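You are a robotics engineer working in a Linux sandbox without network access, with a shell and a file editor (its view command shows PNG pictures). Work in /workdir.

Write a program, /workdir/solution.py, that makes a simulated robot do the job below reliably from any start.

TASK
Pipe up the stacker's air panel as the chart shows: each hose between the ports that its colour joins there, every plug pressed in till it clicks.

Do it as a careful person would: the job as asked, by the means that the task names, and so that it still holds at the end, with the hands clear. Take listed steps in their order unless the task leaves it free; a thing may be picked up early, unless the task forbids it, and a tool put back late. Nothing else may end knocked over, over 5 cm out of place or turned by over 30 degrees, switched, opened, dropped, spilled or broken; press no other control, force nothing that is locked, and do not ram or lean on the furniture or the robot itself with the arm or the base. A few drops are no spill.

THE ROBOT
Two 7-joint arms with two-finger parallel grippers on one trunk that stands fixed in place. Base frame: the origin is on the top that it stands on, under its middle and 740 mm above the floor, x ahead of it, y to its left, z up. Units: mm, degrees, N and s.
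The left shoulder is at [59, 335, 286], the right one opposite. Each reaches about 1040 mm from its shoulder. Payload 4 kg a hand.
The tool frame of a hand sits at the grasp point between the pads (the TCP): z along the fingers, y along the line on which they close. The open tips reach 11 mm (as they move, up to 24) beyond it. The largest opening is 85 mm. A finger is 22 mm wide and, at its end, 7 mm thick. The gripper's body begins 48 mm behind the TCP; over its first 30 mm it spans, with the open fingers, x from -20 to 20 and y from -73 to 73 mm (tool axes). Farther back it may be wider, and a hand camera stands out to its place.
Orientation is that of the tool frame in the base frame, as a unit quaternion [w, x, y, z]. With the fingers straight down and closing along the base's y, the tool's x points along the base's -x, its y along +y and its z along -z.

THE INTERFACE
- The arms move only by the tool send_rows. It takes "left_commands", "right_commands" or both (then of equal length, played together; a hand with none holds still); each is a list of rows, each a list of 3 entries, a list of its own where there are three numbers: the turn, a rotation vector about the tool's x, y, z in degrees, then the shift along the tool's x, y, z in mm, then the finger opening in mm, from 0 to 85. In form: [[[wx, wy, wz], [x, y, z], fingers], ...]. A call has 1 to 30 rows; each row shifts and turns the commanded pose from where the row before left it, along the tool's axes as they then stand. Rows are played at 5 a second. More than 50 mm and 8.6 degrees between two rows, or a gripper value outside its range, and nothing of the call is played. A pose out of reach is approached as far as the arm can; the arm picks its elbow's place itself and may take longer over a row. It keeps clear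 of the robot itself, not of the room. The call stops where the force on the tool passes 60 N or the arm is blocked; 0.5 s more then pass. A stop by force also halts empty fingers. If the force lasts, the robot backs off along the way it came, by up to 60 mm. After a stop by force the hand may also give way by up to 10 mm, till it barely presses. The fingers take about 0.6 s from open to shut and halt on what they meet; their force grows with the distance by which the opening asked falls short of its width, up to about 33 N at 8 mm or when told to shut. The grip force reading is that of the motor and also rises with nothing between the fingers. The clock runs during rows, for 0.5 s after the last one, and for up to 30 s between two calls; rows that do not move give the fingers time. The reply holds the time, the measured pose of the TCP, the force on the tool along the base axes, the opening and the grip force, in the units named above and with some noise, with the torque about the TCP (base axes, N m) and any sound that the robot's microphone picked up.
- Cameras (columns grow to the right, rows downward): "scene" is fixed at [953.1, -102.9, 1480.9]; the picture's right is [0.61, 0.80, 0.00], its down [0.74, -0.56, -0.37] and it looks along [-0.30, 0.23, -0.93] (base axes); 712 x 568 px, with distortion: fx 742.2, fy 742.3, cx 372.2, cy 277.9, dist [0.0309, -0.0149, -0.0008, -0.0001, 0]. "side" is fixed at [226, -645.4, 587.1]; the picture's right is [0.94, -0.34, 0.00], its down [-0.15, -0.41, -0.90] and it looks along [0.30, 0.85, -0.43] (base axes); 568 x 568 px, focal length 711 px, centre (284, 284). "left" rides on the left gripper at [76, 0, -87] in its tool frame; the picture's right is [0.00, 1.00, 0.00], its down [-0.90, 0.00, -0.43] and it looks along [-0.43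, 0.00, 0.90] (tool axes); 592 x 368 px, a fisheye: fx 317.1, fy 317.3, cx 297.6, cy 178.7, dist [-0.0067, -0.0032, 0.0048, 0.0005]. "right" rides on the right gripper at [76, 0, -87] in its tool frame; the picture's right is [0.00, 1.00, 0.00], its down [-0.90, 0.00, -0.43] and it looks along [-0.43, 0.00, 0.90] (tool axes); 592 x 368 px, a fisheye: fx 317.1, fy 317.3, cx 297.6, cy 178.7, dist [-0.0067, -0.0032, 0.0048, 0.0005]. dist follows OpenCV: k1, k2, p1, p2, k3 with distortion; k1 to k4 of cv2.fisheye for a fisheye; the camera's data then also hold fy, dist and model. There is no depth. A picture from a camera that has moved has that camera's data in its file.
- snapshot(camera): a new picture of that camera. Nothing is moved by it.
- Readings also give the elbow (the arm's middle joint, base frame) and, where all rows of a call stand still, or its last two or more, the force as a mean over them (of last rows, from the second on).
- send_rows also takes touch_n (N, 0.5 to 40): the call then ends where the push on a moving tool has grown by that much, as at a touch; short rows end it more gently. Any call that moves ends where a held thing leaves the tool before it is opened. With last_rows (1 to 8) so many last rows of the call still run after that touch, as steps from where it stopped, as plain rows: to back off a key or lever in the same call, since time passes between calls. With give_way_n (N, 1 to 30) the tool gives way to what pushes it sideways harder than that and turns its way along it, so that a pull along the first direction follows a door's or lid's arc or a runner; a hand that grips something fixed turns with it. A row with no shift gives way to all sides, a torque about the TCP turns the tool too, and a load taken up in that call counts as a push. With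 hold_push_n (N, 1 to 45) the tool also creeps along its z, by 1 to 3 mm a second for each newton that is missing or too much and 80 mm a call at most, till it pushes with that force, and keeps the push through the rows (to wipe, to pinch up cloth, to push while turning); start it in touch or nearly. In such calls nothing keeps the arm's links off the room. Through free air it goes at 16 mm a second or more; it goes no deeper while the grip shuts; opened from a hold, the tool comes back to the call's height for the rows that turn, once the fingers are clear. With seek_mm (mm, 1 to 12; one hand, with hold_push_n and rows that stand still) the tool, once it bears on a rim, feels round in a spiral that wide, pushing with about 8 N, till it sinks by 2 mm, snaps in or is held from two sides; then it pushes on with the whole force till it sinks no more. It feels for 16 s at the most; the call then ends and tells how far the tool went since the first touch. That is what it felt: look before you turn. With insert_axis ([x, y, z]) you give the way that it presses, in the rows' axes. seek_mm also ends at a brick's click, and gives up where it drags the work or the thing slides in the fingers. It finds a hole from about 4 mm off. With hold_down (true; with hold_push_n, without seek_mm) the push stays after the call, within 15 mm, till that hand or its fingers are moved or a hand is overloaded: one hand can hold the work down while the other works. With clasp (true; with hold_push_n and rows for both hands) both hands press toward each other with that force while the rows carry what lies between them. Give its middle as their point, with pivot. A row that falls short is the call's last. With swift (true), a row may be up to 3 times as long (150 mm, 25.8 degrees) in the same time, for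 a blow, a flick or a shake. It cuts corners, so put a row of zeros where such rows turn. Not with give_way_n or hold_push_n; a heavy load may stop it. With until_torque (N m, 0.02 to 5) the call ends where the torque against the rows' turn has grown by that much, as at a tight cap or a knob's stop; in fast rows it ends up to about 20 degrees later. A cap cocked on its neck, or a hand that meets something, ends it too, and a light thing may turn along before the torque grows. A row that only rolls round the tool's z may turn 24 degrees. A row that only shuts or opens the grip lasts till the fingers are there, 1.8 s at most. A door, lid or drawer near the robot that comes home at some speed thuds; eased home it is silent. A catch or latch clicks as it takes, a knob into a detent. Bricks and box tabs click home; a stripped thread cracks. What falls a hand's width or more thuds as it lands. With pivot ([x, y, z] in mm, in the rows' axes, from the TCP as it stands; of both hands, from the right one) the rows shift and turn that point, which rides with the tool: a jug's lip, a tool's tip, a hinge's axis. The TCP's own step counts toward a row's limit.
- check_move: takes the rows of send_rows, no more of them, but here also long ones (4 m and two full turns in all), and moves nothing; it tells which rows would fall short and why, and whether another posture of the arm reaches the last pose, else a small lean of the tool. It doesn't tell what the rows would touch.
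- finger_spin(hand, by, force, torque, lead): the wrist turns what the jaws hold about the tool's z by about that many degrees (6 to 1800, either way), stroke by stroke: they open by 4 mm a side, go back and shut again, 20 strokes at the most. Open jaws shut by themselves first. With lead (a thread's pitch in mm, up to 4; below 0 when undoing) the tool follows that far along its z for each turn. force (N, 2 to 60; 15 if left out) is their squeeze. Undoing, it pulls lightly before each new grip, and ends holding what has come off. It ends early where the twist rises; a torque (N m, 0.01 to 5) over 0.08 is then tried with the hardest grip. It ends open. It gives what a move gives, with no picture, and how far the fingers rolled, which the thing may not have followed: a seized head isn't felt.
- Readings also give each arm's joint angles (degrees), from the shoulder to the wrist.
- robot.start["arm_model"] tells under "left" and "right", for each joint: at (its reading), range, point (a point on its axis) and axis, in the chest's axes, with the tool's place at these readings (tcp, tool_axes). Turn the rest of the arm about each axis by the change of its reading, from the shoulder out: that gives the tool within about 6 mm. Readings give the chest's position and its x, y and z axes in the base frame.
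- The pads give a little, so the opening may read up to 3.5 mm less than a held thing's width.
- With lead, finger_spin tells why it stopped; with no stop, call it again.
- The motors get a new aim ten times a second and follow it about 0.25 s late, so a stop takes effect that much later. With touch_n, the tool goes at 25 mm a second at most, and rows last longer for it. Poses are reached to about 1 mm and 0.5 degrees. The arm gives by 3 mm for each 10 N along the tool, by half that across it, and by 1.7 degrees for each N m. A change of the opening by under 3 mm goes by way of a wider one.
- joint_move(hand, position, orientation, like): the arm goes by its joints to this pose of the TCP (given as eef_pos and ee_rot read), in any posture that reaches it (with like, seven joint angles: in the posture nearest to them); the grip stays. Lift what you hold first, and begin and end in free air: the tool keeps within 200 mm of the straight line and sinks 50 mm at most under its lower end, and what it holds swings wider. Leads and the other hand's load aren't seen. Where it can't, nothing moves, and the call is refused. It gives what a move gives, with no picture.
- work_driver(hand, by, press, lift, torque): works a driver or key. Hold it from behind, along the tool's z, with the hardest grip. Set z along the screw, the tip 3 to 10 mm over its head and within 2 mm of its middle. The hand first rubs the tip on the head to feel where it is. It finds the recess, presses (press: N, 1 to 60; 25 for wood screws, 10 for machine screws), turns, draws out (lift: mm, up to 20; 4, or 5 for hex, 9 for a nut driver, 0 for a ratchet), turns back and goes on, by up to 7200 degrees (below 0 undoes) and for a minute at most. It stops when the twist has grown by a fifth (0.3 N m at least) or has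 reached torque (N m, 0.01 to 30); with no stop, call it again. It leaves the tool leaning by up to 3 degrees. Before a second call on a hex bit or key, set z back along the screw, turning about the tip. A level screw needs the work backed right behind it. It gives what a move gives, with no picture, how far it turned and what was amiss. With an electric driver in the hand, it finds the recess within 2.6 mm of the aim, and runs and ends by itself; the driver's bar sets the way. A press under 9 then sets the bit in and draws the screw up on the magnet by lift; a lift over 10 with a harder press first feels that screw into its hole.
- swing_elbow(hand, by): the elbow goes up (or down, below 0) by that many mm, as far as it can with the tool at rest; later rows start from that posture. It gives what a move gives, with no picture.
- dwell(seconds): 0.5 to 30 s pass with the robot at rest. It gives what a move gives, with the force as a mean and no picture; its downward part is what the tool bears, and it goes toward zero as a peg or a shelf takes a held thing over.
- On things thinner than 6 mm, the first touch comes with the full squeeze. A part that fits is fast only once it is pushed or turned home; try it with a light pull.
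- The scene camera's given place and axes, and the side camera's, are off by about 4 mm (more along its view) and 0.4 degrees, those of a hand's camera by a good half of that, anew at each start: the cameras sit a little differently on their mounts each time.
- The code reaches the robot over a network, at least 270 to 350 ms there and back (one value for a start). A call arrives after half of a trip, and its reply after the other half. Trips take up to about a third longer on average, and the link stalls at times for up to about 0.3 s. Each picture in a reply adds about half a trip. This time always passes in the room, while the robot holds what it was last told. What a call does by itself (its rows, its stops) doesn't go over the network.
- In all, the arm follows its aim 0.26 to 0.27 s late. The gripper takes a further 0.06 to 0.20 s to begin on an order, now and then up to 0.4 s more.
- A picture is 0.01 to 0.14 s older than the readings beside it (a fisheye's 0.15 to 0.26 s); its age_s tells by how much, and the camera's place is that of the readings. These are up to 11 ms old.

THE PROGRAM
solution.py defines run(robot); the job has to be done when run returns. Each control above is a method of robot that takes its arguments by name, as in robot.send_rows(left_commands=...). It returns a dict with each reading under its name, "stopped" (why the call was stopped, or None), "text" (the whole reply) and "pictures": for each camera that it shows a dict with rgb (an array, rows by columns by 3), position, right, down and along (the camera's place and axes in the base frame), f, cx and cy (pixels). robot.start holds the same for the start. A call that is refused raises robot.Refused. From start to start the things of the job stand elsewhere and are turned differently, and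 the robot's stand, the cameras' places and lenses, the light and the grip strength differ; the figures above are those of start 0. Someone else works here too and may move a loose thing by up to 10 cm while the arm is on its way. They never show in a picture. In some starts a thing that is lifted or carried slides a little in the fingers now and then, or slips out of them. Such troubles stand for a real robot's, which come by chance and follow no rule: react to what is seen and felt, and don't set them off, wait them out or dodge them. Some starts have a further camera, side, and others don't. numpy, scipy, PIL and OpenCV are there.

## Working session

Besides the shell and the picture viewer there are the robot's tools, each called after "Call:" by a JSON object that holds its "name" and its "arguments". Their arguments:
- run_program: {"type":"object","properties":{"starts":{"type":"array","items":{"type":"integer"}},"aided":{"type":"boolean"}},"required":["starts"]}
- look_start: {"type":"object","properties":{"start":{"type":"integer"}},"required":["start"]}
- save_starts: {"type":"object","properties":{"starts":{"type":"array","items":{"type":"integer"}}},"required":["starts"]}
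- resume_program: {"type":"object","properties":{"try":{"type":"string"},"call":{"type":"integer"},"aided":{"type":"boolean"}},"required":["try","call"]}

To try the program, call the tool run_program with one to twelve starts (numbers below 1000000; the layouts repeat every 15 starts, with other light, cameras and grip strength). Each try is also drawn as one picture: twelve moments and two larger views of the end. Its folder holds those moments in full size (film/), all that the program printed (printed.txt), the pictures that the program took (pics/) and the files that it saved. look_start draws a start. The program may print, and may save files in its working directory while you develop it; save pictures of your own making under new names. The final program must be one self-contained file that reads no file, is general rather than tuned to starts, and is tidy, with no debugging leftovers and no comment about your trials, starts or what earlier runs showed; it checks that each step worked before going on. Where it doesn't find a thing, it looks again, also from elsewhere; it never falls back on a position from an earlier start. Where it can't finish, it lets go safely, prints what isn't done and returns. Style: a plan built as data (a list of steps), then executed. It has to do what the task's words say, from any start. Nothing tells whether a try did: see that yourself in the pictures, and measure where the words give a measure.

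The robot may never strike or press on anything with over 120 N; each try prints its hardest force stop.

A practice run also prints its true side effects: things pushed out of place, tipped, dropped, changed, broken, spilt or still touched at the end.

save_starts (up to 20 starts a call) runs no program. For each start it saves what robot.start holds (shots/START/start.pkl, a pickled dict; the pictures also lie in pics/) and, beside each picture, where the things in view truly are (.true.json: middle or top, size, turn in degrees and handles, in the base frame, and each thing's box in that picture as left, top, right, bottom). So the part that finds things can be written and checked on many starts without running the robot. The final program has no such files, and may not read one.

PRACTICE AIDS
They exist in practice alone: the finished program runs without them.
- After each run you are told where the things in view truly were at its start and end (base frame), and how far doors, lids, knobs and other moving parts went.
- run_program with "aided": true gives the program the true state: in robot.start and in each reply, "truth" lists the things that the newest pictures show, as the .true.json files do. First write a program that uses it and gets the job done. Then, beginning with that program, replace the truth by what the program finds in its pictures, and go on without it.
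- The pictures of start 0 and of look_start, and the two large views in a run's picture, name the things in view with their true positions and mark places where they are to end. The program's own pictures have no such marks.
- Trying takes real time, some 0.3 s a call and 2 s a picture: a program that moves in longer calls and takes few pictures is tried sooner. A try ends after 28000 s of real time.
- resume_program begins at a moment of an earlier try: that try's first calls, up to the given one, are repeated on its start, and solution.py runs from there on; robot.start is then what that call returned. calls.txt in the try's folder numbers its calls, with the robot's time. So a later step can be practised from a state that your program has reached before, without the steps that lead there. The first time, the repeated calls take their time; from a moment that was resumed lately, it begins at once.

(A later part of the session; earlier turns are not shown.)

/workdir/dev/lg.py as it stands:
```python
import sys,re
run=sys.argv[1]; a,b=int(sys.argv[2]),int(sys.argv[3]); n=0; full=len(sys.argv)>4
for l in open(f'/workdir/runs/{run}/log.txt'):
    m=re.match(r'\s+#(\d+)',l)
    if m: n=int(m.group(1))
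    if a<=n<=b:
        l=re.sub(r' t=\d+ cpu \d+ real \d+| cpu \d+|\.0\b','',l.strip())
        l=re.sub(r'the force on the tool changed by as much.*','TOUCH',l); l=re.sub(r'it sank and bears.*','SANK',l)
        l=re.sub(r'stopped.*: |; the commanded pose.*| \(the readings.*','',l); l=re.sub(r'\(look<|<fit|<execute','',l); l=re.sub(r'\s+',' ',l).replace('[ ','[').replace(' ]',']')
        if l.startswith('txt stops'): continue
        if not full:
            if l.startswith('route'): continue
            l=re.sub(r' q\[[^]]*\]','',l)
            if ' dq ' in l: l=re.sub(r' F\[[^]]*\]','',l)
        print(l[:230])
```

View /workdir/dev/m1.png

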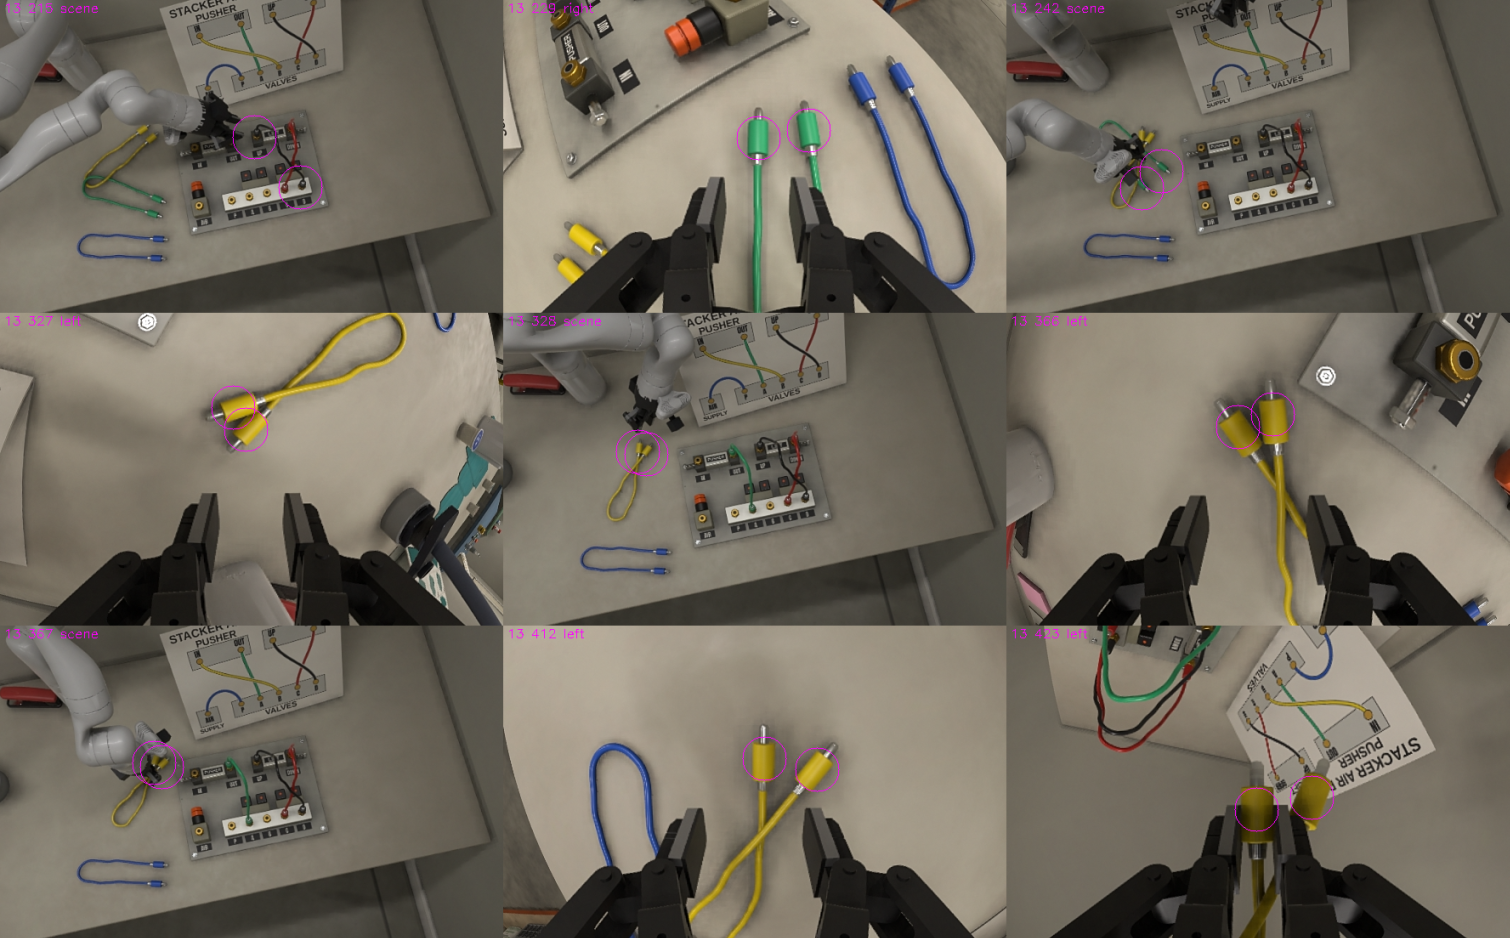

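```bash
cd /workdir/dev; export OMP_NUM_THREADS=1 OPENBLAS_NUM_THREADS=1; python3 lg.py 018_start116 224 268 | grep -v "r rows 0\|^in-hand\|^miss" | cut -c1-170; echo; python3 lg.py 018_start131 300 345 | grep -v "r rows 0\|^in-hand\|^miss" | cut -c1-170;  echo; python3 lg.py 018_start110 318 346 | grep -v "r rows 0\|^in-hand\|^miss" | cut -c1-170
```

```text
#224 l dq 0 p[404.3 130.3 87.7] w31.9
txt hardest press of base, trunk or arm so far: 41 N
#225 look left look_at<look_anew) true [([416, 120, 10], -60, 97), ([400, 143, 8], -34, 90)]
refresh [413.7 118.2 8.7] ax[85 52 4] m0.88 v2f err[-1. -1. -1.3] tilt 88/97 | [398. 140.2 7.9] ax[56 83 0] m0.74 v1f err[-1.1 -1.6 -0.1] tilt 90/90
#226 look scene (scene<follow<locate) true [([416, 120, 10], -60, 97), ([400, 143, 8], -34, 90)]
first_plug green left cost 25.4 tilt 55 plug [-313.4 -19.2 8.7] x-from 166 -> A from -120 bend -102 top 392 92deg
#227 l dq 1 p[284.5 -86.5 228.7] w31.9
txt hardest press of base, trunk or arm so far: 41 N
#228 l dq 0 p[261.7 -234. 279.4] w31.9
txt hardest press of base, trunk or arm so far: 41 N
#229 l dq 1 p[369. -120.5 203.6] w31.9
txt hardest press of base, trunk or arm so far: 41 N
#230 l dq 1 p[348.8 78.2 61.1] w31.9
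txt hardest press of base, trunk or arm so far: 41 N
#231 look left refresh<g) true [([416, 120, 10], -60, 97), ([400, 143, 8], -34, 90)]
refresh [413.7 118.4 8.7] ax[85 52 1] m0.88 v2f err[-1. -0.9 -1.3] tilt 89/97 | [398.2 140.5 7.9] ax[55 83 -1] m0.67 v1f err[-1. -1.2 -0.1] tilt 90/90
#232 l rows 7 touch=12 p[383.9 99.9 35.3] F[0.9 0.4 -0.1] w22.7
txt hardest press of base, trunk or arm so far: 41 N
#233 l rows 6 touch=10 p[398.5 106.9 25.7] F[0.1 -4.5 6.7] w22.6
txt hardest press of base, trunk or arm so far: 41 N
#234 l rows 1 p[398.5 108.7 25.] F[-0.7 -2. 5.8] w16.1
txt hardest press of base, trunk or arm so far: 41 N
#235 l rows 27 p[399.8 108.9 406.5] F[-0.9 0.2 -0.2] w16.1
txt hardest press of base, trunk or arm so far: 41 N
refused joint_move was refus from [52 13 -24 100 -122 -92 61] to [28 34 4 41 -149 -111 -108] w16.1 p[399.8 108.9 406.5] -> [567.1 248.1 454.9]
#237 l dq 0 p[487.9 171.1 425.5] w16.1
txt hardest press of base, trunk or arm so far: 41 N
#238 l dq 0 p[567.4 247.6 454.6] w16.1
txt hardest press of base, trunk or arm so far: 41 N
#239 l dq 3 p[594.4 306.3 299.3] w15.7
txt hardest press of base, trunk or arm so far: 41 N
txt hardest press of base, trunk or arm so far: 41 N
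#241 look left partner<g) true [([590, 321, 272], -157, 8), ([618, 333, 264], -151, 25)]
partner None true rel [27.9 10.8 -17.4] az 21
txt hardest press of base, trunk or arm so far: 41 N
#243 look left partner<g) true [([590, 320, 272], -157, 8), ([619, 333, 264], -151, 25)]
partner None true rel [28.9 10.8 -17.4] az 20
turn False A from -120 bend -102 finish 5
txt hardest press of base, trunk or arm so far: 41 N
txt hardest press of base, trunk or arm so far: 41 N
txt hardest press of base, trunk or arm so far: 41 N
txt hardest press of base, trunk or arm so far: 41 N
txt hardest press of base, trunk or arm so far: 41 N
txt hardest press of base, trunk or arm so far: 41 N
txt hardest press of base, trunk or arm so far: 41 N
txt hardest press of base, trunk or arm so far: 41 N
weigh 0.38
#252 l rows 17 p[594.1 307.5 103.8] F[0.6 0.2 -0.5] w15.7
txt hardest press of base, trunk or arm so far: 41 N
#253 look left partner<g) true [([590, 322, 76], -157, 8), ([619, 335, 68], -151, 25)]
partner None true rel [29.2 11.6 -18.] az 22
#254 l rows 17 p[594.7 303.7 299.7] F[0.3 -1. -0.1] w15.7
txt hardest press of base, trunk or arm so far: 41 N
!! fit the green hose: the other end of the green hose doesn't hang free
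#255 l rows 1 p[594.9 303.3 299.2] F[0.1 0.2 -0.3] w15.7
txt hardest press of base, trunk or arm so far: 41 N
#256 l dq 1 p[465.2 190.4 598.8] w15.7
txt hardest press of base, trunk or arm so far: 41 N
refused joint_move was refus from [35 13 -4 43 -150 -111 -98] to [35 23 -20 98 -118 -83 58] w15.7 p[465.2 190.4 598.8] -> [509.6 184.3 343.5]
#258 l dq 2 p[505.8 191.9 469.] w15.7
txt hardest press of base, trunk or arm so far: 41 N
#259 l dq 1 p[509.3 183.8 343.5] w15.7
txt hardest press of base, trunk or arm so far: 41 N
#260 l rows 28 p[402.7 136.2 37.4] F[0.5 0.2 0.5] w15.7
txt hardest press of base, trunk or arm so far: 41 N
#261 l rows 4 touch=5 p[401.2 136.4 25.3] F[0.8 -0.4 3.4] w15.7
txt hardest press of base, trunk or arm so far: 41 N
#262 l rows 1 p[400.9 136.5 23.7] F[-0.2 0.1 0.9] w47.9
txt hardest press of base, trunk or arm so far: 41 N
#263 l rows 7 touch=7 p[360.2 95.6 64.5] F[0.3 0.6 0.1] w47.9
txt hardest press of base, trunk or arm so far: 41 N
== fit green 2
#264 look left refresh<g) true [([421, 156, 9], -50, 94), ([356, 189, 8], -3, 90)]
refresh [419.7 154.3 8.1] ax[75 66 0] m0.84 v1f err[-0.2 -0.7 -0.9] tilt 90/94 | [355.8 186.7 7.9] ax[4 100 -1] m0.54 v1f err[-0.1 -0.8 -0.1] tilt 90/90
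#265 l dq 1 p[453.1 124.6 101.6] w47.9
txt hardest press of base, trunk or arm so far: 41 N
#266 look left look_at<look_anew) true [([421, 156, 9], -50, 94), ([356, 189, 8], -3, 90)]
refresh [419.4 153.7 8.2] ax[75 67 1] m0.94 v2f err[-0.5 -1.3 -0.8] tilt 89/94 | [355.8 186.1 8.1] ax[4 100 0] m0.89 v2f err[-0.1 -1.5 0.1] tilt 90/90
#267 look scene (scene<follow<locate) true [([421, 156, 9], -50, 94), ([356, 189, 8], -3, 90)]
first_plug None
staging green left cost 25.5 tilt 15 plug [-306.4 69.7 8.1] x-from -137 grip [18.5 0. -4.5] back 0 top [0. 0. 319.1] -> [-263.9 154.5 8.] dir 90
#268 l rows 1 p[453.2 124.5 101.7] F[0. -0. 0.1] w31.9
txt hardest press of base, trunk or arm so far: 41 N

#300 l dq 1 p[440.1 120.3 79.2] w31.5
txt hardest press of base, trunk or arm so far: 52 N
#301 look left look_at<look_anew) true [([416, 120, 10], -60, 97), ([400, 143, 8], -34, 90)]
refresh [399.7 141.7 8.1] ax[55 84 -2] m0.94 v2f err[0.5 -0.1 0.1] tilt 89/90 | [415.4 119.6 9.7] ax[85 51 15] m0.93 v2 err[0.6 0.4 -0.1] tilt 82/97
#302 look scene (scene<follow<locate) true [([416, 120, 10], -60, 97), ([400, 143, 8], -34, 90)]
first_plug green left cost 26.8 tilt 45 plug [-313.7 -18.9 9.7] x-from 166 -> A from -120 bend -102 top 403 98deg
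#303 l dq 0 p[440.2 120.5 130.5] w31.5
txt hardest press of base, trunk or arm so far: 52 N
#304 l dq 4 p[328.7 -298.9 236.7] w31.5
txt hardest press of base, trunk or arm so far: 52 N
#305 l dq 2 p[352.4 82.2 326.5] w31.5
txt hardest press of base, trunk or arm so far: 52 N
#306 l dq 1 p[352.3 81.3 66.2] w31.5
txt hardest press of base, trunk or arm so far: 52 N
#307 look left refresh<g) true [([416, 120, 10], -60, 97), ([400, 143, 8], -34, 90)]
refresh [415.6 119.6 9.3] ax[85 51 15] m0.95 v3 err[0.9 0.4 -0.5] tilt 82/97 | [399.9 141.6 8.] ax[55 83 -2] m0.94 v3f err[0.7 -0.2 -0.] tilt 89/90
#308 l rows 7 touch=12 p[385.8 102. 36.3] F[-0.6 1.2 -0.4] w22.6
txt hardest press of base, trunk or arm so far: 52 N
#309 l rows 6 touch=10 p[399.8 107.9 27.1] F[-0.1 -3.7 6.4] w22.3
txt hardest press of base, trunk or arm so far: 52 N
#310 l rows 1 p[399.7 110.7 25.6] F[-1.5 -1.3 4.5] w16.1
txt hardest press of base, trunk or arm so far: 52 N
#311 l rows 28 p[340.9 148. 418.2] F[0.7 -0.1 -0.6] w16.1
txt hardest press of base, trunk or arm so far: 52 N
refused joint_move was refus from [68 3 -10 106 -130 -93 63] to [45 6 8 64 -135 -106 -80] w16.1 p[340.9 148. 418.2] -> [450.2 292.6 587.]
#313 l dq 1 p[409.6 199.6 499.6] w16.1
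txt hardest press of base, trunk or arm so far: 52 N
#314 l dq 4 p[450.4 292.3 587.] w16.1
txt hardest press of base, trunk or arm so far: 52 N
#315 l dq 1 p[597. 305.5 297.6] w16.1
txt hardest press of base, trunk or arm so far: 52 N
txt hardest press of base, trunk or arm so far: 52 N
#317 look left partner<g) true [([591, 324, 275], -160, 4), ([624, 336, 266], -161, 27)]
partner None true rel [31.9 12.2 -16.] az 21
txt hardest press of base, trunk or arm so far: 52 N
#319 look left partner<g) true [([591, 324, 275], -160, 4), ([624, 336, 266], -161, 27)]
partner None true rel [31.9 12.2 -16.] az 21
turn False A from -120 bend -102 finish 4.8
txt hardest press of base, trunk or arm so far: 52 N
txt hardest press of base, trunk or arm so far: 52 N
txt hardest press of base, trunk or arm so far: 52 N
txt hardest press of base, trunk or arm so far: 52 N
txt hardest press of base, trunk or arm so far: 52 N
txt hardest press of base, trunk or arm so far: 52 N
txt hardest press of base, trunk or arm so far: 52 N
txt hardest press of base, trunk or arm so far: 52 N
weigh 0.49
#328 l rows 17 p[596.5 304.3 99.3] F[0.4 0.1 -0.5] w16.1
txt hardest press of base, trunk or arm so far: 52 N
#329 look left partner<g) true [([591, 324, 77], -160, 4), ([623, 335, 68], -161, 27)]
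partner None true rel [31.4 12.5 -15.6] az 22
#330 l rows 17 p[596.7 305.3 298.5] F[0.4 -0.5 -0.1] w16.1
txt hardest press of base, trunk or arm so far: 52 N
!! fit the green hose: the other end of the green hose doesn't hang free
#331 l rows 1 p[596.7 305. 298.] F[0.2 0.1 -0.4] w16.1
txt hardest press of base, trunk or arm so far: 52 N
#332 l dq 3 p[319.7 74.5 352.7] w16.1
txt hardest press of base, trunk or arm so far: 52 N
#333 l dq 1 p[463.8 168.8 415.1] w16.1
txt hardest press of base, trunk or arm so far: 52 N
#334 l dq 4 p[454.2 184.3 373.8] w16.1
txt hardest press of base, trunk or arm so far: 52 N
#335 l dq 1 p[483.4 217. 346.1] w16.1
txt hardest press of base, trunk or arm so far: 52 N
#336 l rows 28 p[373.7 169.8 41.1] F[-0.2 -0.1 -0.1] w16.1
txt hardest press of base, trunk or arm so far: 52 N
#337 l rows 4 touch=5 p[373.4 168.6 28.2] F[-0.3 -0.7 2.8] w16.1
txt hardest press of base, trunk or arm so far: 52 N
#338 l rows 1 p[373.5 168.5 26.4] F[-0.4 -0.4 0.8] w47.4
txt hardest press of base, trunk or arm so far: 52 N
#339 l rows 7 touch=7 p[337.6 133.4 76.7] F[-0.3 -0.2 -0.2] w47.4
txt hardest press of base, trunk or arm so far: 52 N
== fit green 2
#340 look left refresh<g) true [([390, 184, 9], -50, 94), ([318, 219, 8], -1, 90)]
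refresh [390.2 183.8 8.2] ax[76 66 0] m0.87 v1f err[1.4 0.7 -0.8] tilt 90/94 | [319.7 217.6 8.] ax[1 100 0] m0.52 v1f err[1.7 0.1 -0.] tilt 90/90
#341 l dq 1 p[420.5 154.2 101.4] w47.4
txt hardest press of base, trunk or arm so far: 52 N
#342 look left look_at<look_anew) true [([390, 184, 9], -50, 94), ([318, 219, 8], -1, 90)]
refresh [319.7 217.3 8.2] ax[0 100 0] m1.05 v2f err[1.7 -0.2 0.2] tilt 90/90 | [389.8 183.4 8.2] ax[75 66 2] m0.98 v2f err[0.9 0.4 -0.8] tilt 89/94
#343 look scene (scene<follow<locate) true [([390, 184, 9], -50, 94), ([318, 219, 8], -1, 90)]
first_plug green left cost 20.7 tilt 55 plug [-312. 117.9 8.2] x-from 45 -> A from -120 bend -102 top 267 58deg
#344 l rows 1 p[420.4 154.2 101.3] F[0.2 0.1 0.1] w31.4
txt hardest press of base, trunk or arm so far: 52 N
#345 l dq 2 p[319.8 143.9 64.1] w31.4
txt hardest press of base, trunk or arm so far: 52 N

#318 l dq 1 p[476.9 44.5 87.] w31.4
#319 look left look_at<look_anew) true [([466, 54, 8], -106, 90), ([464, 100, 9], -66, 95)]
refresh [459. 100.1 7.6] ax[91 41 2] m0.85 v1f err[-3.6 0.7 -1.4] tilt 89/95 | [462.9 55.4 8.] ax[96 -28 0] m0.80 v1f err[-1.6 1. -0.] tilt 90/90
#320 look scene (scene<follow<locate) true [([466, 54, 8], -106, 90), ([464, 100, 9], -66, 95)]
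first_plug blue left cost 11.2 tilt 55 plug [-294.9 -16.5 7.6] x-from 160 -> P from 165 bend 102 top 329 91deg
#321 l dq 0 p[732.2 37.7 556.8] w31.4
#322 l dq 0 p[390.5 69.9 61.8] w31.4
#323 look left refresh<g) true [([466, 54, 8], -106, 90), ([464, 100, 9], -66, 95)]
refresh [460.6 99.9 8.4] ax[92 40 4] m1.00 v2f err[-2. 0.5 -0.5] tilt 88/95 | [463.5 55.5 8.1] ax[96 -28 0] m0.90 v2f err[-1.1 1.1 0.1] tilt 90/90
#324 l rows 7 touch=12 p[428.6 85.6 36.4] F[0. 0.8 0.2] w31.4
#325 l rows 6 touch=6 p[443.6 93.3 21.9] F[-0.1 1.1 1.5] w31.4
#326 l rows 1 p[443.5 92.7 22.3] F[-0.1 -1. 1.2] w15.7
#327 l rows 23 p[443.7 94.1 342.3] F[0.8 -0.5 0.1] w15.7
#328 l dq 2 p[548.9 201.2 519.9] w15.7
#329 l dq 0 p[580.1 248.9 449.5] w15.7
#331 look left partner<g) true [([587, 284, 422], 103, 27), ([592, 256, 429], 110, 3)]
partner None true rel [-5.8 27.8 -9.6] az 102
#333 look left partner<g) true [([587, 284, 422], 103, 27), ([592, 256, 429], 110, 3)]
partner None true rel [-5.8 27.8 -9.6] az 102
turn False P from 165 bend 102 finish 3.1
weigh 0.39
#342 l rows 29 p[580.1 248.6 103.9] F[0.5 0.2 0.2] w15.7
#343 look left partner<g) true [([587, 284, 77], 103, 26), ([593, 256, 83], 110, 3)]
partner None true rel [-5.8 28.1 -8.9] az 102
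#344 l rows 29 p[579.6 248.9 449.8] F[0.3 -0.5 -1.] w15.7
!! fit the blue hose: the other end of the blue hose doesn't hang free
#345 l rows 1 p[579.7 248.8 449.5] F[0.1 0.1 -0.4] w15.7
#346 l dq 2 p[448.3 51.3 367.] w15.7
```

```bash
cd /workdir/dev; for r in $(ls ../runs | grep "^01[3-8]_"); do f=../runs/$r/log.txt; [ -f $f ] && grep -q "hardest press" $f && { echo "== $r L$(( ${r#*start} % 15 )) $(grep 'hardest press' $f | sed 's/.*far: //' | uniq | tr '\n' ' ')"; grep -m1 -B3 "hardest press" $f | cut -c1-220; }; done; cat ../runs/018_start131/printed.txt | tail; ls ../runs/018_start131
```

```text
== 016_start75 L0 65 N 82 N 
      txt stops so far: 2, the hardest at 78 N
   #527 t=2091 cpu 0 real 3 l rows 15 touch=7 p[635.4 360.  340.5] q[ 110  -41   89  102 -126  -40  -18] F[0.7 0.1 0.3] w31.6   the arm was blocked (upper arm on something outside); the commanded po
      txt the left upper arm leant on something, up to 66 N
      txt hardest press of base, trunk or arm so far: 65 N
== 016_start76 L1 70 N 
   #270 t=952 cpu 17 real 12 l dq 1  p[ 506.9 -151.4  254.5] q[  77   35   50   90  126  -40 -137] F[ 0.  -1.1  0.2] w32.4   
   #271 t=957 cpu 0 real 4 l dq 59  p[ 442.4 -119.6   77.4] q[ 104   62   62  110   91  -14 -163] F[ 0.3  0.2 -0.5] w32.4   the arm was blocked; the commanded pose is now the measured one
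      txt the left forearm leant on something, up to 70 N
      txt hardest press of base, trunk or arm so far: 70 N
== 017_start101 L11 62 N 
      txt stops so far: 1, the hardest at 65 N
   #502 t=1832 cpu 0 real 2 l dq 150 like [ 25   8  75 113 -49  73 -12]  p[615.7 429.8 298.8] q[ -68   34  -75  104 -132  -31   57] F[ 0.2 -0.4 -0.3] w32.4   the arm was blocked (upper arm on something outside); the comm
      txt the left upper arm leant on something, up to 89 N
      txt hardest press of base, trunk or arm so far: 62 N
== 018_start116 L11 41 N 
      miss [ 1.7  1.7 -0.7] 0.2deg
   #190 t=600 cpu 0 real 37 l dq 3  p[401.8 335.  307.3] q[-23  19 -67 107  47  89  48] F[ 1.3 -0.1  0.6] w16.1   
      txt the left upper arm leant on something, up to 45 N
      txt hardest press of base, trunk or arm so far: 41 N
== 018_start131 L11 52 N 
      miss [-0.1 -0.1 -2.1] 0.1deg
   #253 t=724 cpu 0 real 32 l dq 3  p[404.8 336.9 309.3] q[-24  19 -66 107  47  88  49] F[ 0.5 -0.4 -0.7] w16.0   
      txt the left upper arm leant on something, up to 54 N
      txt hardest press of base, trunk or arm so far: 52 N
#80 fit the black hose: the black plug isn't in D
#330 fit the green hose: the other end of the green hose doesn't hang free
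#458 All hoses are in.
real 2761 s, cpu 200 s
calls.txt
end.pkl
film
film.png
log.pkl
log.txt
pics
printed.txt
solution.py
```

```bash
cd /workdir/dev; python3 lg.py 018_start116 182 192 f| cut -c1-220; python3 lg.py 018_start131 246 255 f | cut -c1-220; cat src/65_route.py; cat src/20_arm.py
```

```text
#182 look scene (scene<follow<locate) true [([339, 272, 8], 154, 90), ([297, 293, 8], 156, 90)]
first_plug yellow left cost 10.1 tilt 55 plug [-260.5 141.4 8.] x-from -161 -> IN from -150 bend 102 top 327 90deg
#183 l dq 1 p[271.1 276.8 117.3] q[57 34 13 125 22 59 -126] F[1.1 0.4 0.3] w32
#184 l dq 2 p[317.7 228.7 87.4] q[78 48 16 124 38 54 -161] F[-0.7 -1.2 0.4] w32
#185 look left refresh<g) true [([339, 272, 8], 154, 90), ([297, 293, 8], 156, 90)]
refresh [337.4 269.2 8.] ax[44 90 0] m1.04 v3f err[-0.9 -1.4 -0.] tilt 90/90
#186 l rows 6 touch=12 p[326.7 246.1 43.8] q[83 57 27 125 32 42 -156] F[0. 0. -0.8] w32
#187 l rows 6 touch=6 p[330.4 254.5 22.6] q[84 61 29 126 30 36 -155] F[0.1 0.2 0.3] w31.5
#188 l rows 1 p[329.9 254.6 23.] q[84 61 29 126 30 36 -155] F[0. -0. 0.9] w16.1
#189 l rows 22 p[332. 256.1 341.4] q[94 13 39 114 39 88 -131] F[-1. -0.9 -0.4] w16.1
miss [1.7 1.7 -0.7] 0.2deg
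#190 l dq 3 p[401.8 335. 307.3] q[-23 19 -67 107 47 89 48] F[1.3 -0.1 0.6] w16.1
txt the left upper arm leant on something, up to 45 N
txt hardest press of base, trunk or arm so far: 41 N
#191 r rows 0 p[449.6 -511. 399.8] q[-62 27 -65 69 25 98 123] F[-0.1 -0.2 0.1] w85.1
txt hardest press of base, trunk or arm so far: 41 N
#192 look left partner<g) true [([406, 349, 288], -12, 1), ([487, 351, 174], -7, 11)]
in-hand err (n,y,a) [0.4 -0.3 1.4] tilt believed 0 true 1
partner [488.1 351.3 175.1] ax[-19 2 -98] m0.86 v1 az 1 true rel [81.3 1.5 -116.9] az 1
#246 look scene (scene<follow<locate) true [([339, 272, 8], 154, 90), ([297, 293, 8], 156, 90)]
first_plug yellow left cost 10.5 tilt 55 plug [-260.1 141.5 7.9] x-from -161 -> IN from -150 bend 102 top 328 90deg
#247 l dq 1 p[307. 204.4 63.7] q[78 52 13 120 36 56 -163] F[-0.1 0.1 -0.1] w31.5
#248 look left refresh<g) true [([339, 272, 8], 154, 90), ([297, 293, 8], 156, 90)]
refresh [297.9 291.9 7.6] ax[40 92 2] m1.14 v3f err[1.5 0.2 -0.4] tilt 89/90 | [339.6 270.8 7.9] ax[44 90 0] m1.13 v3f err[1.2 0.2 -0.1] tilt 90/90
#249 l rows 7 touch=12 p[324.2 240.7 36.4] q[82 58 25 124 32 42 -157] F[0.5 0.1 0.3] w31.5
#250 l rows 6 touch=6 p[332.5 255.2 22.5] q[84 62 30 125 30 36 -155] F[-0.4 0.3 -0.5] w31.5
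#251 l rows 1 p[332.7 254.9 22.9] q[84 61 30 125 30 36 -155] F[0.4 -0.2 1.1] w16
#252 l rows 22 p[331.9 255.1 340.4] q[93 13 38 114 39 88 -131] F[-1.2 0.4 -0.4] w16
miss [-0.1 -0.1 -2.1] 0.1deg
#253 l dq 3 p[404.8 336.9 309.3] q[-24 19 -66 107 47 88 49] F[0.5 -0.4 -0.7] w16
txt the left upper arm leant on something, up to 54 N
txt hardest press of base, trunk or arm so far: 52 N
#254 r rows 0 p[449.8 -512. 400.1] q[-47 19 -33 70 10 94 136] F[0. 0.1 0.1] w85.1
txt hardest press of base, trunk or arm so far: 52 N
#255 look left partner<g) true [([409, 351, 291], -17, 1), ([489, 340, 177], -13, 11)]
in-hand err (n,y,a) [0.3 -0.5 -0.5] tilt believed 0 true 1
partner [491.6 340.9 179.9] ax[-17 6 -98] m0.85 v1 az -7 true rel [80.3 -11.5 -115.] az -8
# ---------------------------------------------------------------- getting about

BLOCKED = 1000.0  # costs are in seconds' worth; this one means that it can't be done
CLEAR = 15.0  # the clearance from the hoses beyond which the hand may move without feeling its way
LEAST_SPARE = 14.0  # of an arm's reach
CLUTTER_HEIGHT = 80.0  # left free for whatever lies about outside the work area


class Pilot:
    """Moves one arm at a time through the room without hitting anything."""

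    def __init__(self, rig, room):
        self.rig, self.room = rig, room

    def take_stock(self, hand=None, carried=None):
        """Makes obstacles of the robot, of the other arm if a hand is named, and of all hoses not carried."""
        capsules = [(0 * UP, 900 * UP, 28), (np.array([-60.0, 0, 60]), 60 * UP, 70)]
        for arm in self.rig.arms.values():
            capsules += [(arm.shoulder * [1, 1, 0], arm.shoulder - 60 * UP, 48),
                         (arm.shoulder - 40 * UP, arm.shoulder, 72)]
        if hand is not None:
            places, _, tool = self.rig.arms[other_hand(hand)].chain(self.rig.joints(other_hand(hand)))
            capsules += [(places[1], places[3], 100), (places[3], places[5], 100), (places[5], tool.p, 130)]
        self.room.robot, self.cloud = capsules, self.room.cloud(carried)

    def link_gaps(self, hand, q):
        """How near the arm's links come to hard things, the links' centres and the tool's pose."""
        arm = self.rig.arms[hand]
        links, root, tool = arm.links(q)
        hard = (np.minimum(self.room.far_gap(links), links[..., 2] - 70) - arm.LINK_RADII).min(-1)
        own = np.min([norm(tool.backed(back).p[..., None, :] - links[..., :2, :]).min(-1) for back in (0, 100, 200)], 0)
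        if self.room.chart is not None:
            hard = np.minimum(hard, 8 + 3 * (self.room.chart_gap(root).min(-1) - arm.ROOT_RADIUS))
        return np.minimum(hard, own - 150), links, tool

    def posture_cost(self, hand, q, hoses=True):
        """The cost of working in these postures."""
        arm = self.rig.arms[hand]
        hard, links, _ = self.link_gaps(hand, q)
        margin = arm.margin(q)
        cost = 5 * shortfall(margin, 28) + 6 * shortfall(hard, 50) + 10 * arm.locked(q) + BLOCKED * ((hard < 8) | (margin < 3))
        return cost + (2 * self.cloud.cost(links, arm.LINK_RADII, 25) if hoses else 0)

    def trace(self, hand, q, poses):
        """Follows the straight way through the poses from each posture: where it ends, and its worst cost."""
        way, cost = steps_through(poses, 35, 12), np.zeros(len(q))
        for goal in (way[i] for i in range(len(way.p))):
            q, reached = self.rig.arms[hand].follow(q, goal)
            cost = np.maximum(cost, self.posture_cost(hand, q) + BLOCKED * ~reached)
        return q, cost

    def _hazard(self, hand, q, load=None):
        """For postures on the way: the gap to hard things and a cost for coming near hoses."""
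        hard, links, tool = self.link_gaps(hand, q)
        spheres = hand_spheres(max(self.rig.width(hand), 16))
        points = tool.points(spheres[:, :3])
        clutter = CLUTTER_HEIGHT * ramp(self.room.outside(tool.p), 20, 120)[..., None]
        gaps = np.min([self.room.bench_gap(points), self.room.far_gap(points), points[..., 2] - clutter], 0) - spheres[:, 3]
        soft = np.maximum(self.cloud.cost(points, spheres[:, 3], 35), self.cloud.cost(links, Arm.LINK_RADII, 35))
        soft += snag_cost(self.cloud.clearance(tool) - CLEAR - 6) + 0.4 * ramp(tool.R[..., 2, 2], -0.15, 0.2)
        return np.minimum(hard, gaps.min(-1)), soft + (0 if load is None else load(tool))

    def _rate(self, hand, routes, load):
        """The cost of routes that go by the joints from posture to posture; where the wrist bends over, the elbow may stray."""
        starts, legs = routes[:, :-1], np.diff(routes, axis=1)
        seconds = np.abs(legs).max(-1) / 19
        share = np.linspace(0, 1, int(np.clip(3 * seconds.max(), 8, 24)))[:, None]
        hard, soft = self._hazard(hand, starts[:, :, None] + share * legs[:, :, None], load)
        least = np.minimum(18, np.minimum(hard[:, 0, 0], hard[:, -1, -1]) - 3)
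        cost = (1.3 + seconds * (1 + (8 * soft + 6 * shortfall(hard, 50)).mean(-1))).sum(-1) + 10 * soft.max((1, 2))
        bent_over = starts[..., 5] * routes[:, 1:, 5] < 0
        straight = starts + (np.abs(starts[..., 5]) / np.maximum(np.abs(legs[..., 5]), 1) * bent_over)[..., None] * legs
        places, _, tools = self.rig.arms[hand].chain(straight)
        straying = 2 + 12 * ramp(norm(places[..., 3, :2]), 270, 200) + 25 * Arm.locked(straight) + 6 * ramp(tools.p[..., 2], 300, 150)
        return cost + (bent_over * straying).sum(-1) + BLOCKED * (hard.min((1, 2)) < least)

    def _detours(self, hand, start, end):
        """Sets of routes that go up and over, and then ever wider at random."""
        arm = self.rig.arms[hand]
        share, lift = grid([0, 0.25, 0.5, 0.75, 1], [50, 110, 180, 260])
        via = start + share[:, None] * (end - start)
        tools = arm.chain(via)[2]
        inward = unit((arm.shoulder - tools.p) * [1, 1, 0]) * ramp(norm(tools.p - arm.shoulder), 600, 900)[:, None]
        for part in (0.35, 0.7, 1.0):
            via = arm.follow(via, tools.shifted(part * lift[:, None] * (UP + 0.6 * inward)))[0]
        yield via[:, None]
        first, second = grid(np.arange(8), np.arange(12, 20))
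        yield np.stack([via[first], via[second]], 1)
        for stops, spread in ((1, 15), (2, 15), (2, 30), (3, 35)):
            shares = np.sort(RNG.beta(*[(2, 0.6, 0.8)[stops - 1]] * 2, (40, stops)), axis=1)[..., None]
            scatter = spread * RNG.standard_normal((40, stops, 7)) * [0.5, 0.3, 0.5, 0.6, 1, 1, 1]
            via = start + shares * (end - start) + scatter
            via[..., 1] -= np.sign(via[..., 1]) * RNG.uniform(5, 35, (40, 1))
            yield via

    def route(self, hand, start, end, load=None):
        """The cheapest way found between two postures: its cost and the postures to pass."""
        arm = self.rig.arms[hand]
        best = np.array([start, end])
        best_cost = self._rate(hand, best[None], load)[0]
        for effort, via in enumerate(self._detours(hand, start, end)):
            if best_cost < np.abs(end - start).max() / 19 + 5 + 3 * effort:
                break
            via = np.clip(via, np.maximum(arm.low + 6, [-999, -999, -999, 22, -999, -999, -999]), arm.high - 6)
            via[..., 5] = np.copysign(np.maximum(np.abs(via[..., 5]), 12), via[..., 5])
            routes = np.concatenate([np.tile(start, (len(via), 1, 1)), via, np.tile(end, (len(via), 1, 1))], 1)
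            costs = self._rate(hand, routes, load)
            if costs.min() < best_cost:
                best, best_cost = routes[costs.argmin()], costs.min()
        return best_cost, best

    def _legs(self, hand, start, end):
        """Splits a move by the joints into parts in which the tool strays little."""
        places = self.rig.arms[hand].chain(line(start, end, 15))[2].p
        strays = capsule_gap(places, places[0], places[-1] + 1e-3, 0).max()
        sinks = min(places[0, 2], places[-1, 2]) - places[:, 2].min()
        if strays < 150 and sinks < 35:
            return [end]
        middle = Arm.between(start, end)
        return self._legs(hand, start, middle) + self._legs(hand, middle, end)

    def travel_time(self, hand, q):
        now = self.rig.joints(hand)
        return np.abs(q - now).max(-1) / 19 + 2 * (q[..., 5] * now[5] < 0)

    def _choose(self, hand, postures, costs, load):
        """The index of the posture for which its own cost and that of the way there are least, and that way."""
        start = self.rig.joints(hand)
        floor = costs + self.travel_time(hand, postures)
        index = np.argsort(floor)[:min(24, np.sum(costs < BLOCKED))]
        if not len(index):
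            raise Unreachable(f"the {hand} arm can't get there")
        direct = self._rate(hand, np.stack([np.tile(start, (len(index), 1)), postures[index]], 1), load)
        best = (BLOCKED, None, None)
        for i in index[np.argsort(floor[index] + np.minimum(direct / 4, 12))][:5]:
            if best[0] > floor[i] + 8:
                cost, way = self.route(hand, start, postures[i], load)
                best = min(best, (cost + costs[i], i, way), key=lambda found: found[0])
        if best[0] >= BLOCKED:
            raise Unreachable(f"no free way for the {hand} arm")
        return best[1:]

    def travel(self, hand, postures, costs, goals=None, load=None):
        """Goes to the best of these postures, anew from where the arm is whenever it strays from the way."""
        if load is None and self.cloud.clearance(self.rig.pose(hand)) < 0:
            self.back_off(hand)
        for _ in range(4):
            i, way = self._choose(hand, postures, costs, load)
            *stops, end = (q for a, b in itertools.pairwise(way) for q in self._legs(hand, a, b))
            if all(self._leg(hand, q) for q in stops) and self._leg(hand, end, goals and goals[i]):
                return
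        raise Setback(f"the {hand} arm doesn't keep to its way")

    def _leg(self, hand, q, goal=None):
        """One move by the joints; if something stops it, the arm goes back rather than pull at it."""
        start = self.rig.joints(hand)
        try:
            return self.rig.swing(hand, q, goal)
        except Setback:
            with contextlib.suppress(Setback):
                self.rig.swing(hand, start)
            if self.rig.opening[hand] > 0:
                self.back_off(hand)
            raise

    def exits(self, hand, tool, cloud):
        """Straight ways from between the hoses out into the open: where each ends, and its cost."""
        back, ahead = -tool.R[:, 2], tool.R[:, 0]
        for cost, way in ((0, back), (0.7, back + 0.6 * ahead), (1.5, back + 1.5 * UP), (3, UP), (5, UP - 0.3 * back)):
            poses = tool.shifted(np.arange(10, 251, 20)[:, None] * unit(way))
            clearance = cloud.clearance(poses)
            in_reach = self.rig.arms[hand].spare(poses) > LEAST_SPARE + 3
            last = 3 + np.where(in_reach, np.minimum(clearance, CLEAR), -np.inf)[3:].argmax()
            cost += snag_cost(clearance[1:last + 1].min()) + 4 * shortfall(clearance[last], CLEAR) + last / 6
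            yield poses[last], cost + BLOCKED * (unit(way)[2] < 0.2)

    def back_off(self, hand):
        """Feels the open hand's way out into the open, trying another way where it meets something."""
        tool, q = self.rig.pose(hand), self.rig.joints(hand)
        self.take_stock(hand)
        rated = []
        for goal, cost in self.exits(hand, tool, self.cloud):
            end, strain = self.trace(hand, q[None], [tool, goal])
            rated.append((cost + strain[0] + 20 * shortfall(self._hazard(hand, end)[0][0], 20), goal))
        for _, goal in sorted(rated, key=lambda found: found[0])[:4]:
            self.rig.move(hand, goal, mm=10, touch_n=7)
            if norm(self.rig.pose(hand).p - goal.p) < 15:
                return
            self.rig.move(hand, tool.toward(self.rig.pose(hand), 0.25), mm=10, touch_n=10)

    def stand_at(self, hand, tools, costs=0.0):
        """Takes the empty hand to the handiest of these poses that is well clear of everything."""
        self.take_stock(hand)
        costs = costs + BLOCKED * (self.cloud.clearance(tools) < CLEAR)
        index, q = self.rig.arms[hand].postures(tools, 10)
        if not len(q):
            raise Unreachable(f"the {hand} arm can't get there")
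        costs = costs[index] + 3 * shortfall(self.rig.arms[hand].margin(q), 30)
        keep = np.argsort(costs + self.travel_time(hand, q))[:400]
        hard, soft = self._hazard(hand, q[keep])
        self.travel(hand, q[keep], costs[keep] + 40 * soft + 6 * shortfall(hard, 60) + BLOCKED * (hard < 22))

    def aim(self, hand, target, distances, elevations, azimuths=range(0, 360, 30), rate=None):
        """Points the hand's camera at the target, from the handiest of these sides."""
        distance, elevation, azimuth, roll = grid(distances, elevations, azimuths, np.arange(0, 360, 45))
        out = heading(azimuth) * np.cos(np.radians(elevation))[:, None] + UP * np.sin(np.radians(elevation))[:, None]
        eyes = Pose(target + distance[:, None] * out, frame(-out, heading(azimuth + 90)) @ spin(UP, roll))
        tools = eyes * Pose(HAND_EYE, frame(HAND_GAZE, [0, 1, 0])).inverse()
        tools = tools[(tools.R[:, 2, 2] < -0.25) & (tools.p[:, 2] > 60)]
        self.stand_at(hand, tools, 0.0 if rate is None else rate(tools))

    def park(self, hand):
        """Takes the hand up and out on its own side, away from the panel and the other arm."""
        shoulder = self.rig.arms[hand].shoulder
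        outward, height, twist = grid(np.arange(10, 71, 15), [400, 480, 560], np.arange(0, 360, 60))
        tools = Pose(shoulder * [1, 1, 0] + 430 * heading(np.sign(shoulder[1]) * outward) + height[:, None] * UP,
                     frame(-UP, heading(twist)))
        beside_panel = shoulder[1] * self.room.panel.p[1] > 0
        self.stand_at(hand, tools, np.abs(outward - (55 if beside_panel else 25)) / 6 + np.abs(height - 480) / 100)


# ---------------------------------------------------------------- the arms

def spin(axis, degrees):
    """Rotation matrices about one fixed axis."""
    k = np.cross(np.eye(3), axis)
    a = np.radians(degrees)[..., None, None]
    return np.eye(3) + np.sin(a) * k + (1 - np.cos(a)) * (k @ k)


def hand_spheres(opening):
    """Spheres (x, y, z, radius) in the tool frame that cover a hand; the pads come first."""
    h = opening / 2
    tip = finger_reach(opening)
    pads = [(x, s * (h + 3.5), tip - z, 3.7) for s in (-1, 1) for x in (-7.5, 0, 7.5) for z in (3.5, 13, 24)]
    links = [(0, s * y, z, r) for s in (-1, 1) for y, z, r in (
        (h + 9, tip - 44, 12), (h + 20, tip - 52, 14), (h / 2 + 42, -50, 15), (h / 4 + 52, -70, 15),
        (h / 2 + 10, -52, 19), (18, -78, 26))]
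    body = [(0, 0, z, 41) for z in (-115, -145, -175, -205, -235)]
    fittings = [(-39, y, z, 14) for y in (-10, 10) for z in (-90, -110)] + [(83, 0, -99, 20), (55, 0, -115, 9)]
    module = [(55, y, -150, 19) for y in (-30, 0, 30)]
    return np.array(pads + links + body + fittings + module)


PADS = 18
HAND_HULL = np.unique(ConvexHull([(x, side * y, z) for side in (1, -1) for xs, y, zs in (
    ((-11, 11), 24, (22,)), ((-15, 15), 73, (-42, -78)), ((102,), 14, (-86, -112)), ((73,), 47, (-135, -167)),
    ((-52,), 22, (-82,)), ((-52, 52), 42, (-350,))) for x in xs for z in zs]).equations.round(6), axis=0)
HAND_EYE = np.array([76.0, 0.0, -87.0])   # a hand camera's place in the tool frame
HAND_GAZE = np.array([-0.30, 0.0, 0.95])  # the middle of what it sees past the fingers


def finger_reach(opening):
    """How far the finger tips stand out beyond the TCP."""
    return 23.8 - 57.15 * (1 - np.sqrt(1 - ((opening / 2 - 5) / 57.15) ** 2))


class Arm:
    """The kinematics of one arm, for choosing postures and checking what its links pass."""

    LINK_RADII = np.array([60, 60, 75, 56, 54, 54, 64, 48])
    ROOT_RADIUS = 52.0  # of the upper arm next to the shoulder, where it is cranked to one side
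    ROOT_PLACES = np.array([(50, 25), (85, 22), (120, 12), (155, 0)], float)
    SWIVELS = np.array([-60, -35, -15, 0, 15, 35, 60])

    def __init__(self, model, chest):
        self.axes = np.array(model["axis"]) @ chest.R.T
        self.joints = chest.points(model["point"])
        self.tool = chest * Pose(np.array(model["tcp"]), np.array(model["tool_axes"]).T)
        self.at = np.array(model["at"])
        self.low, self.high = np.array(model["range"]).T
        _, axes, self.straight = self.chain(np.zeros(7))
        self.signs = np.sign([axes[i, 1 if i % 2 else 2] for i in range(7)])
        self.shoulder = np.append(self.joints[0, :2], self.joints[1, 2])
        self.upper, self.fore = norm(self.joints[3] - self.joints[1]), norm(self.joints[5] - self.joints[3])
        self.hand = norm(self.tool.p - self.joints[5])

    def chain(self, q):
        """The joints' places and axes and the tool's pose at these joint angles."""
        R = np.broadcast_to(np.eye(3), q.shape[:-1] + (3, 3))
        t = np.zeros(q.shape[:-1] + (3,))
        places, axes = [], []
        for i in range(7):
            places.append(R @ self.joints[i] + t)
            axes.append(R @ self.axes[i])
            R = R @ spin(unit(self.axes[i]), q[..., i] - self.at[i])
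            t = places[-1] - R @ self.joints[i]
        return np.stack(places, -2), np.stack(axes, -2), Pose(R @ self.tool.p + t, R @ self.tool.R)

    def links(self, q):
        """The centres of the spheres that cover the links, those for the upper arm's root, and the tool's pose."""
        places, axes, tool = self.chain(q)
        shoulder, elbow, wrist = places[..., 1, :], places[..., 3, :], places[..., 5, :]
        centres = [shoulder + s * (elbow - shoulder) for s in (0.45, 0.72, 1)]
        centres += [elbow + s * (wrist - elbow) for s in (0.28, 0.52, 0.76, 1)]
        root = self.shoulder + self.ROOT_PLACES @ np.stack([unit(elbow - shoulder), axes[..., 1, :]], -2)
        return np.stack(centres + [wrist + 50 * tool.R[..., 2]], -2), root, tool

    def follow(self, q, goal, steps=3):
        """The joint angles nearest to q that reach the goal, and whether they do."""
        q = np.array(q, float)
        for step in range(steps + 1):
            places, axes, tool = self.chain(q)
            twist = 0.5 * np.cross(tool.R, goal.R, axis=-2).sum(-1)
            miss = np.concatenate([goal.p - tool.p, 300 * twist], -1)
            if step == steps:
                return q, norm(miss) < 3
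            J = np.concatenate([np.cross(axes, tool.p[..., None, :] - places), 300 * axes], -1)
            q += np.degrees(apply(J, np.linalg.solve(transposed(J) @ J + 40 * np.eye(6), miss[..., None])[..., 0]))

    def spare(self, tools):
        """How much farther than to these poses the arm would reach if it were quite straight."""
        return self.upper + self.fore - norm(tools.backed(self.hand).p - self.shoulder)

    def margin(self, q):
        """Degrees left to the nearest joint limit; a nearly straight elbow or wrist counts as one."""
        limits = np.minimum(q - self.low, self.high - q).min(-1)
        return np.min([limits, (q[..., 3] - 12) / 1.5, 3.5 + 1.5 * np.abs(q[..., 5])], 0)

    @staticmethod
    def locked(q):
        """From 0 to 1, how near postures are to those in which the joints can't turn the tool every way."""
        aligned = np.maximum(ramp(np.abs(np.abs(q[..., 4]) - 90), 30, 12), ramp(np.abs(q[..., 1]), 20, 8))
        return aligned * ramp(np.abs(q[..., 5]), 30, 10)

    @staticmethod
    def between(start, end):
        """A posture about halfway between two, at which the wrist isn't straight."""
        postures = start + np.array([[0.5], [0.4], [0.6], [0.3], [0.7]]) * (end - start)
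        return postures[np.minimum(np.abs(postures[:, 5]), 12).argmax()]

    def postures(self, goals, margin=6):
        """The postures that reach the goals, as (index of the goal, joint angles)."""
        index, swivel = grid(np.arange(len(goals.p)), self.SWIVELS)
        reach = (goals.p - self.hand * goals.R[..., 2] - self.shoulder)[index]
        span = norm(reach)
        near = (span < self.upper + self.fore - 3) & (span > 240)
        index, swivel, reach, span = index[near], swivel[near], reach[near], span[near]
        if not len(index):
            return index, np.zeros((0, 7))
        side = frame(reach, UP)
        along = (self.upper ** 2 - self.fore ** 2 + span ** 2) / (2 * span)
        out = np.sqrt(np.maximum(self.upper ** 2 - along ** 2, 1))
        elbow = apply(side, heading(swivel) * out[:, None] + UP * along[:, None])
        y_axis = np.array([0.0, 1.0, 0.0])
        found = []
        for lean in (1, -1):
            q1, q2 = bearing(lean * elbow), lean * angle_between(elbow, UP)
            R = spin(UP, q1) @ spin(y_axis, q2)
            forearm = apply(transposed(R), reach - elbow)
            q3, q4 = bearing(self.signs[3] * forearm), self.signs[3] * angle_between(forearm, UP)
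            rest = transposed(R @ spin(UP, q3) @ spin(y_axis, q4)) @ goals.R[index] @ self.straight.R.T
            for bend in (1, -1):
                q5, q6 = bearing(bend * rest[..., 2]), bend * angle_between(rest[..., 2], UP)
                q7 = bearing((transposed(spin(UP, q5) @ spin(y_axis, q6)) @ rest)[..., 0])
                found.append(wrap(np.stack([q1, q2, q3, q4, q5, q6, q7], -1) * self.signs))
        index, q = np.tile(index, 4), np.concatenate(found)
        keep = self.margin(q) > margin - 4
        index = index[keep]
        q, reached = self.follow(q[keep], goals[index])
        keep = reached & (self.margin(q) > margin)
        return index[keep], q[keep]
```

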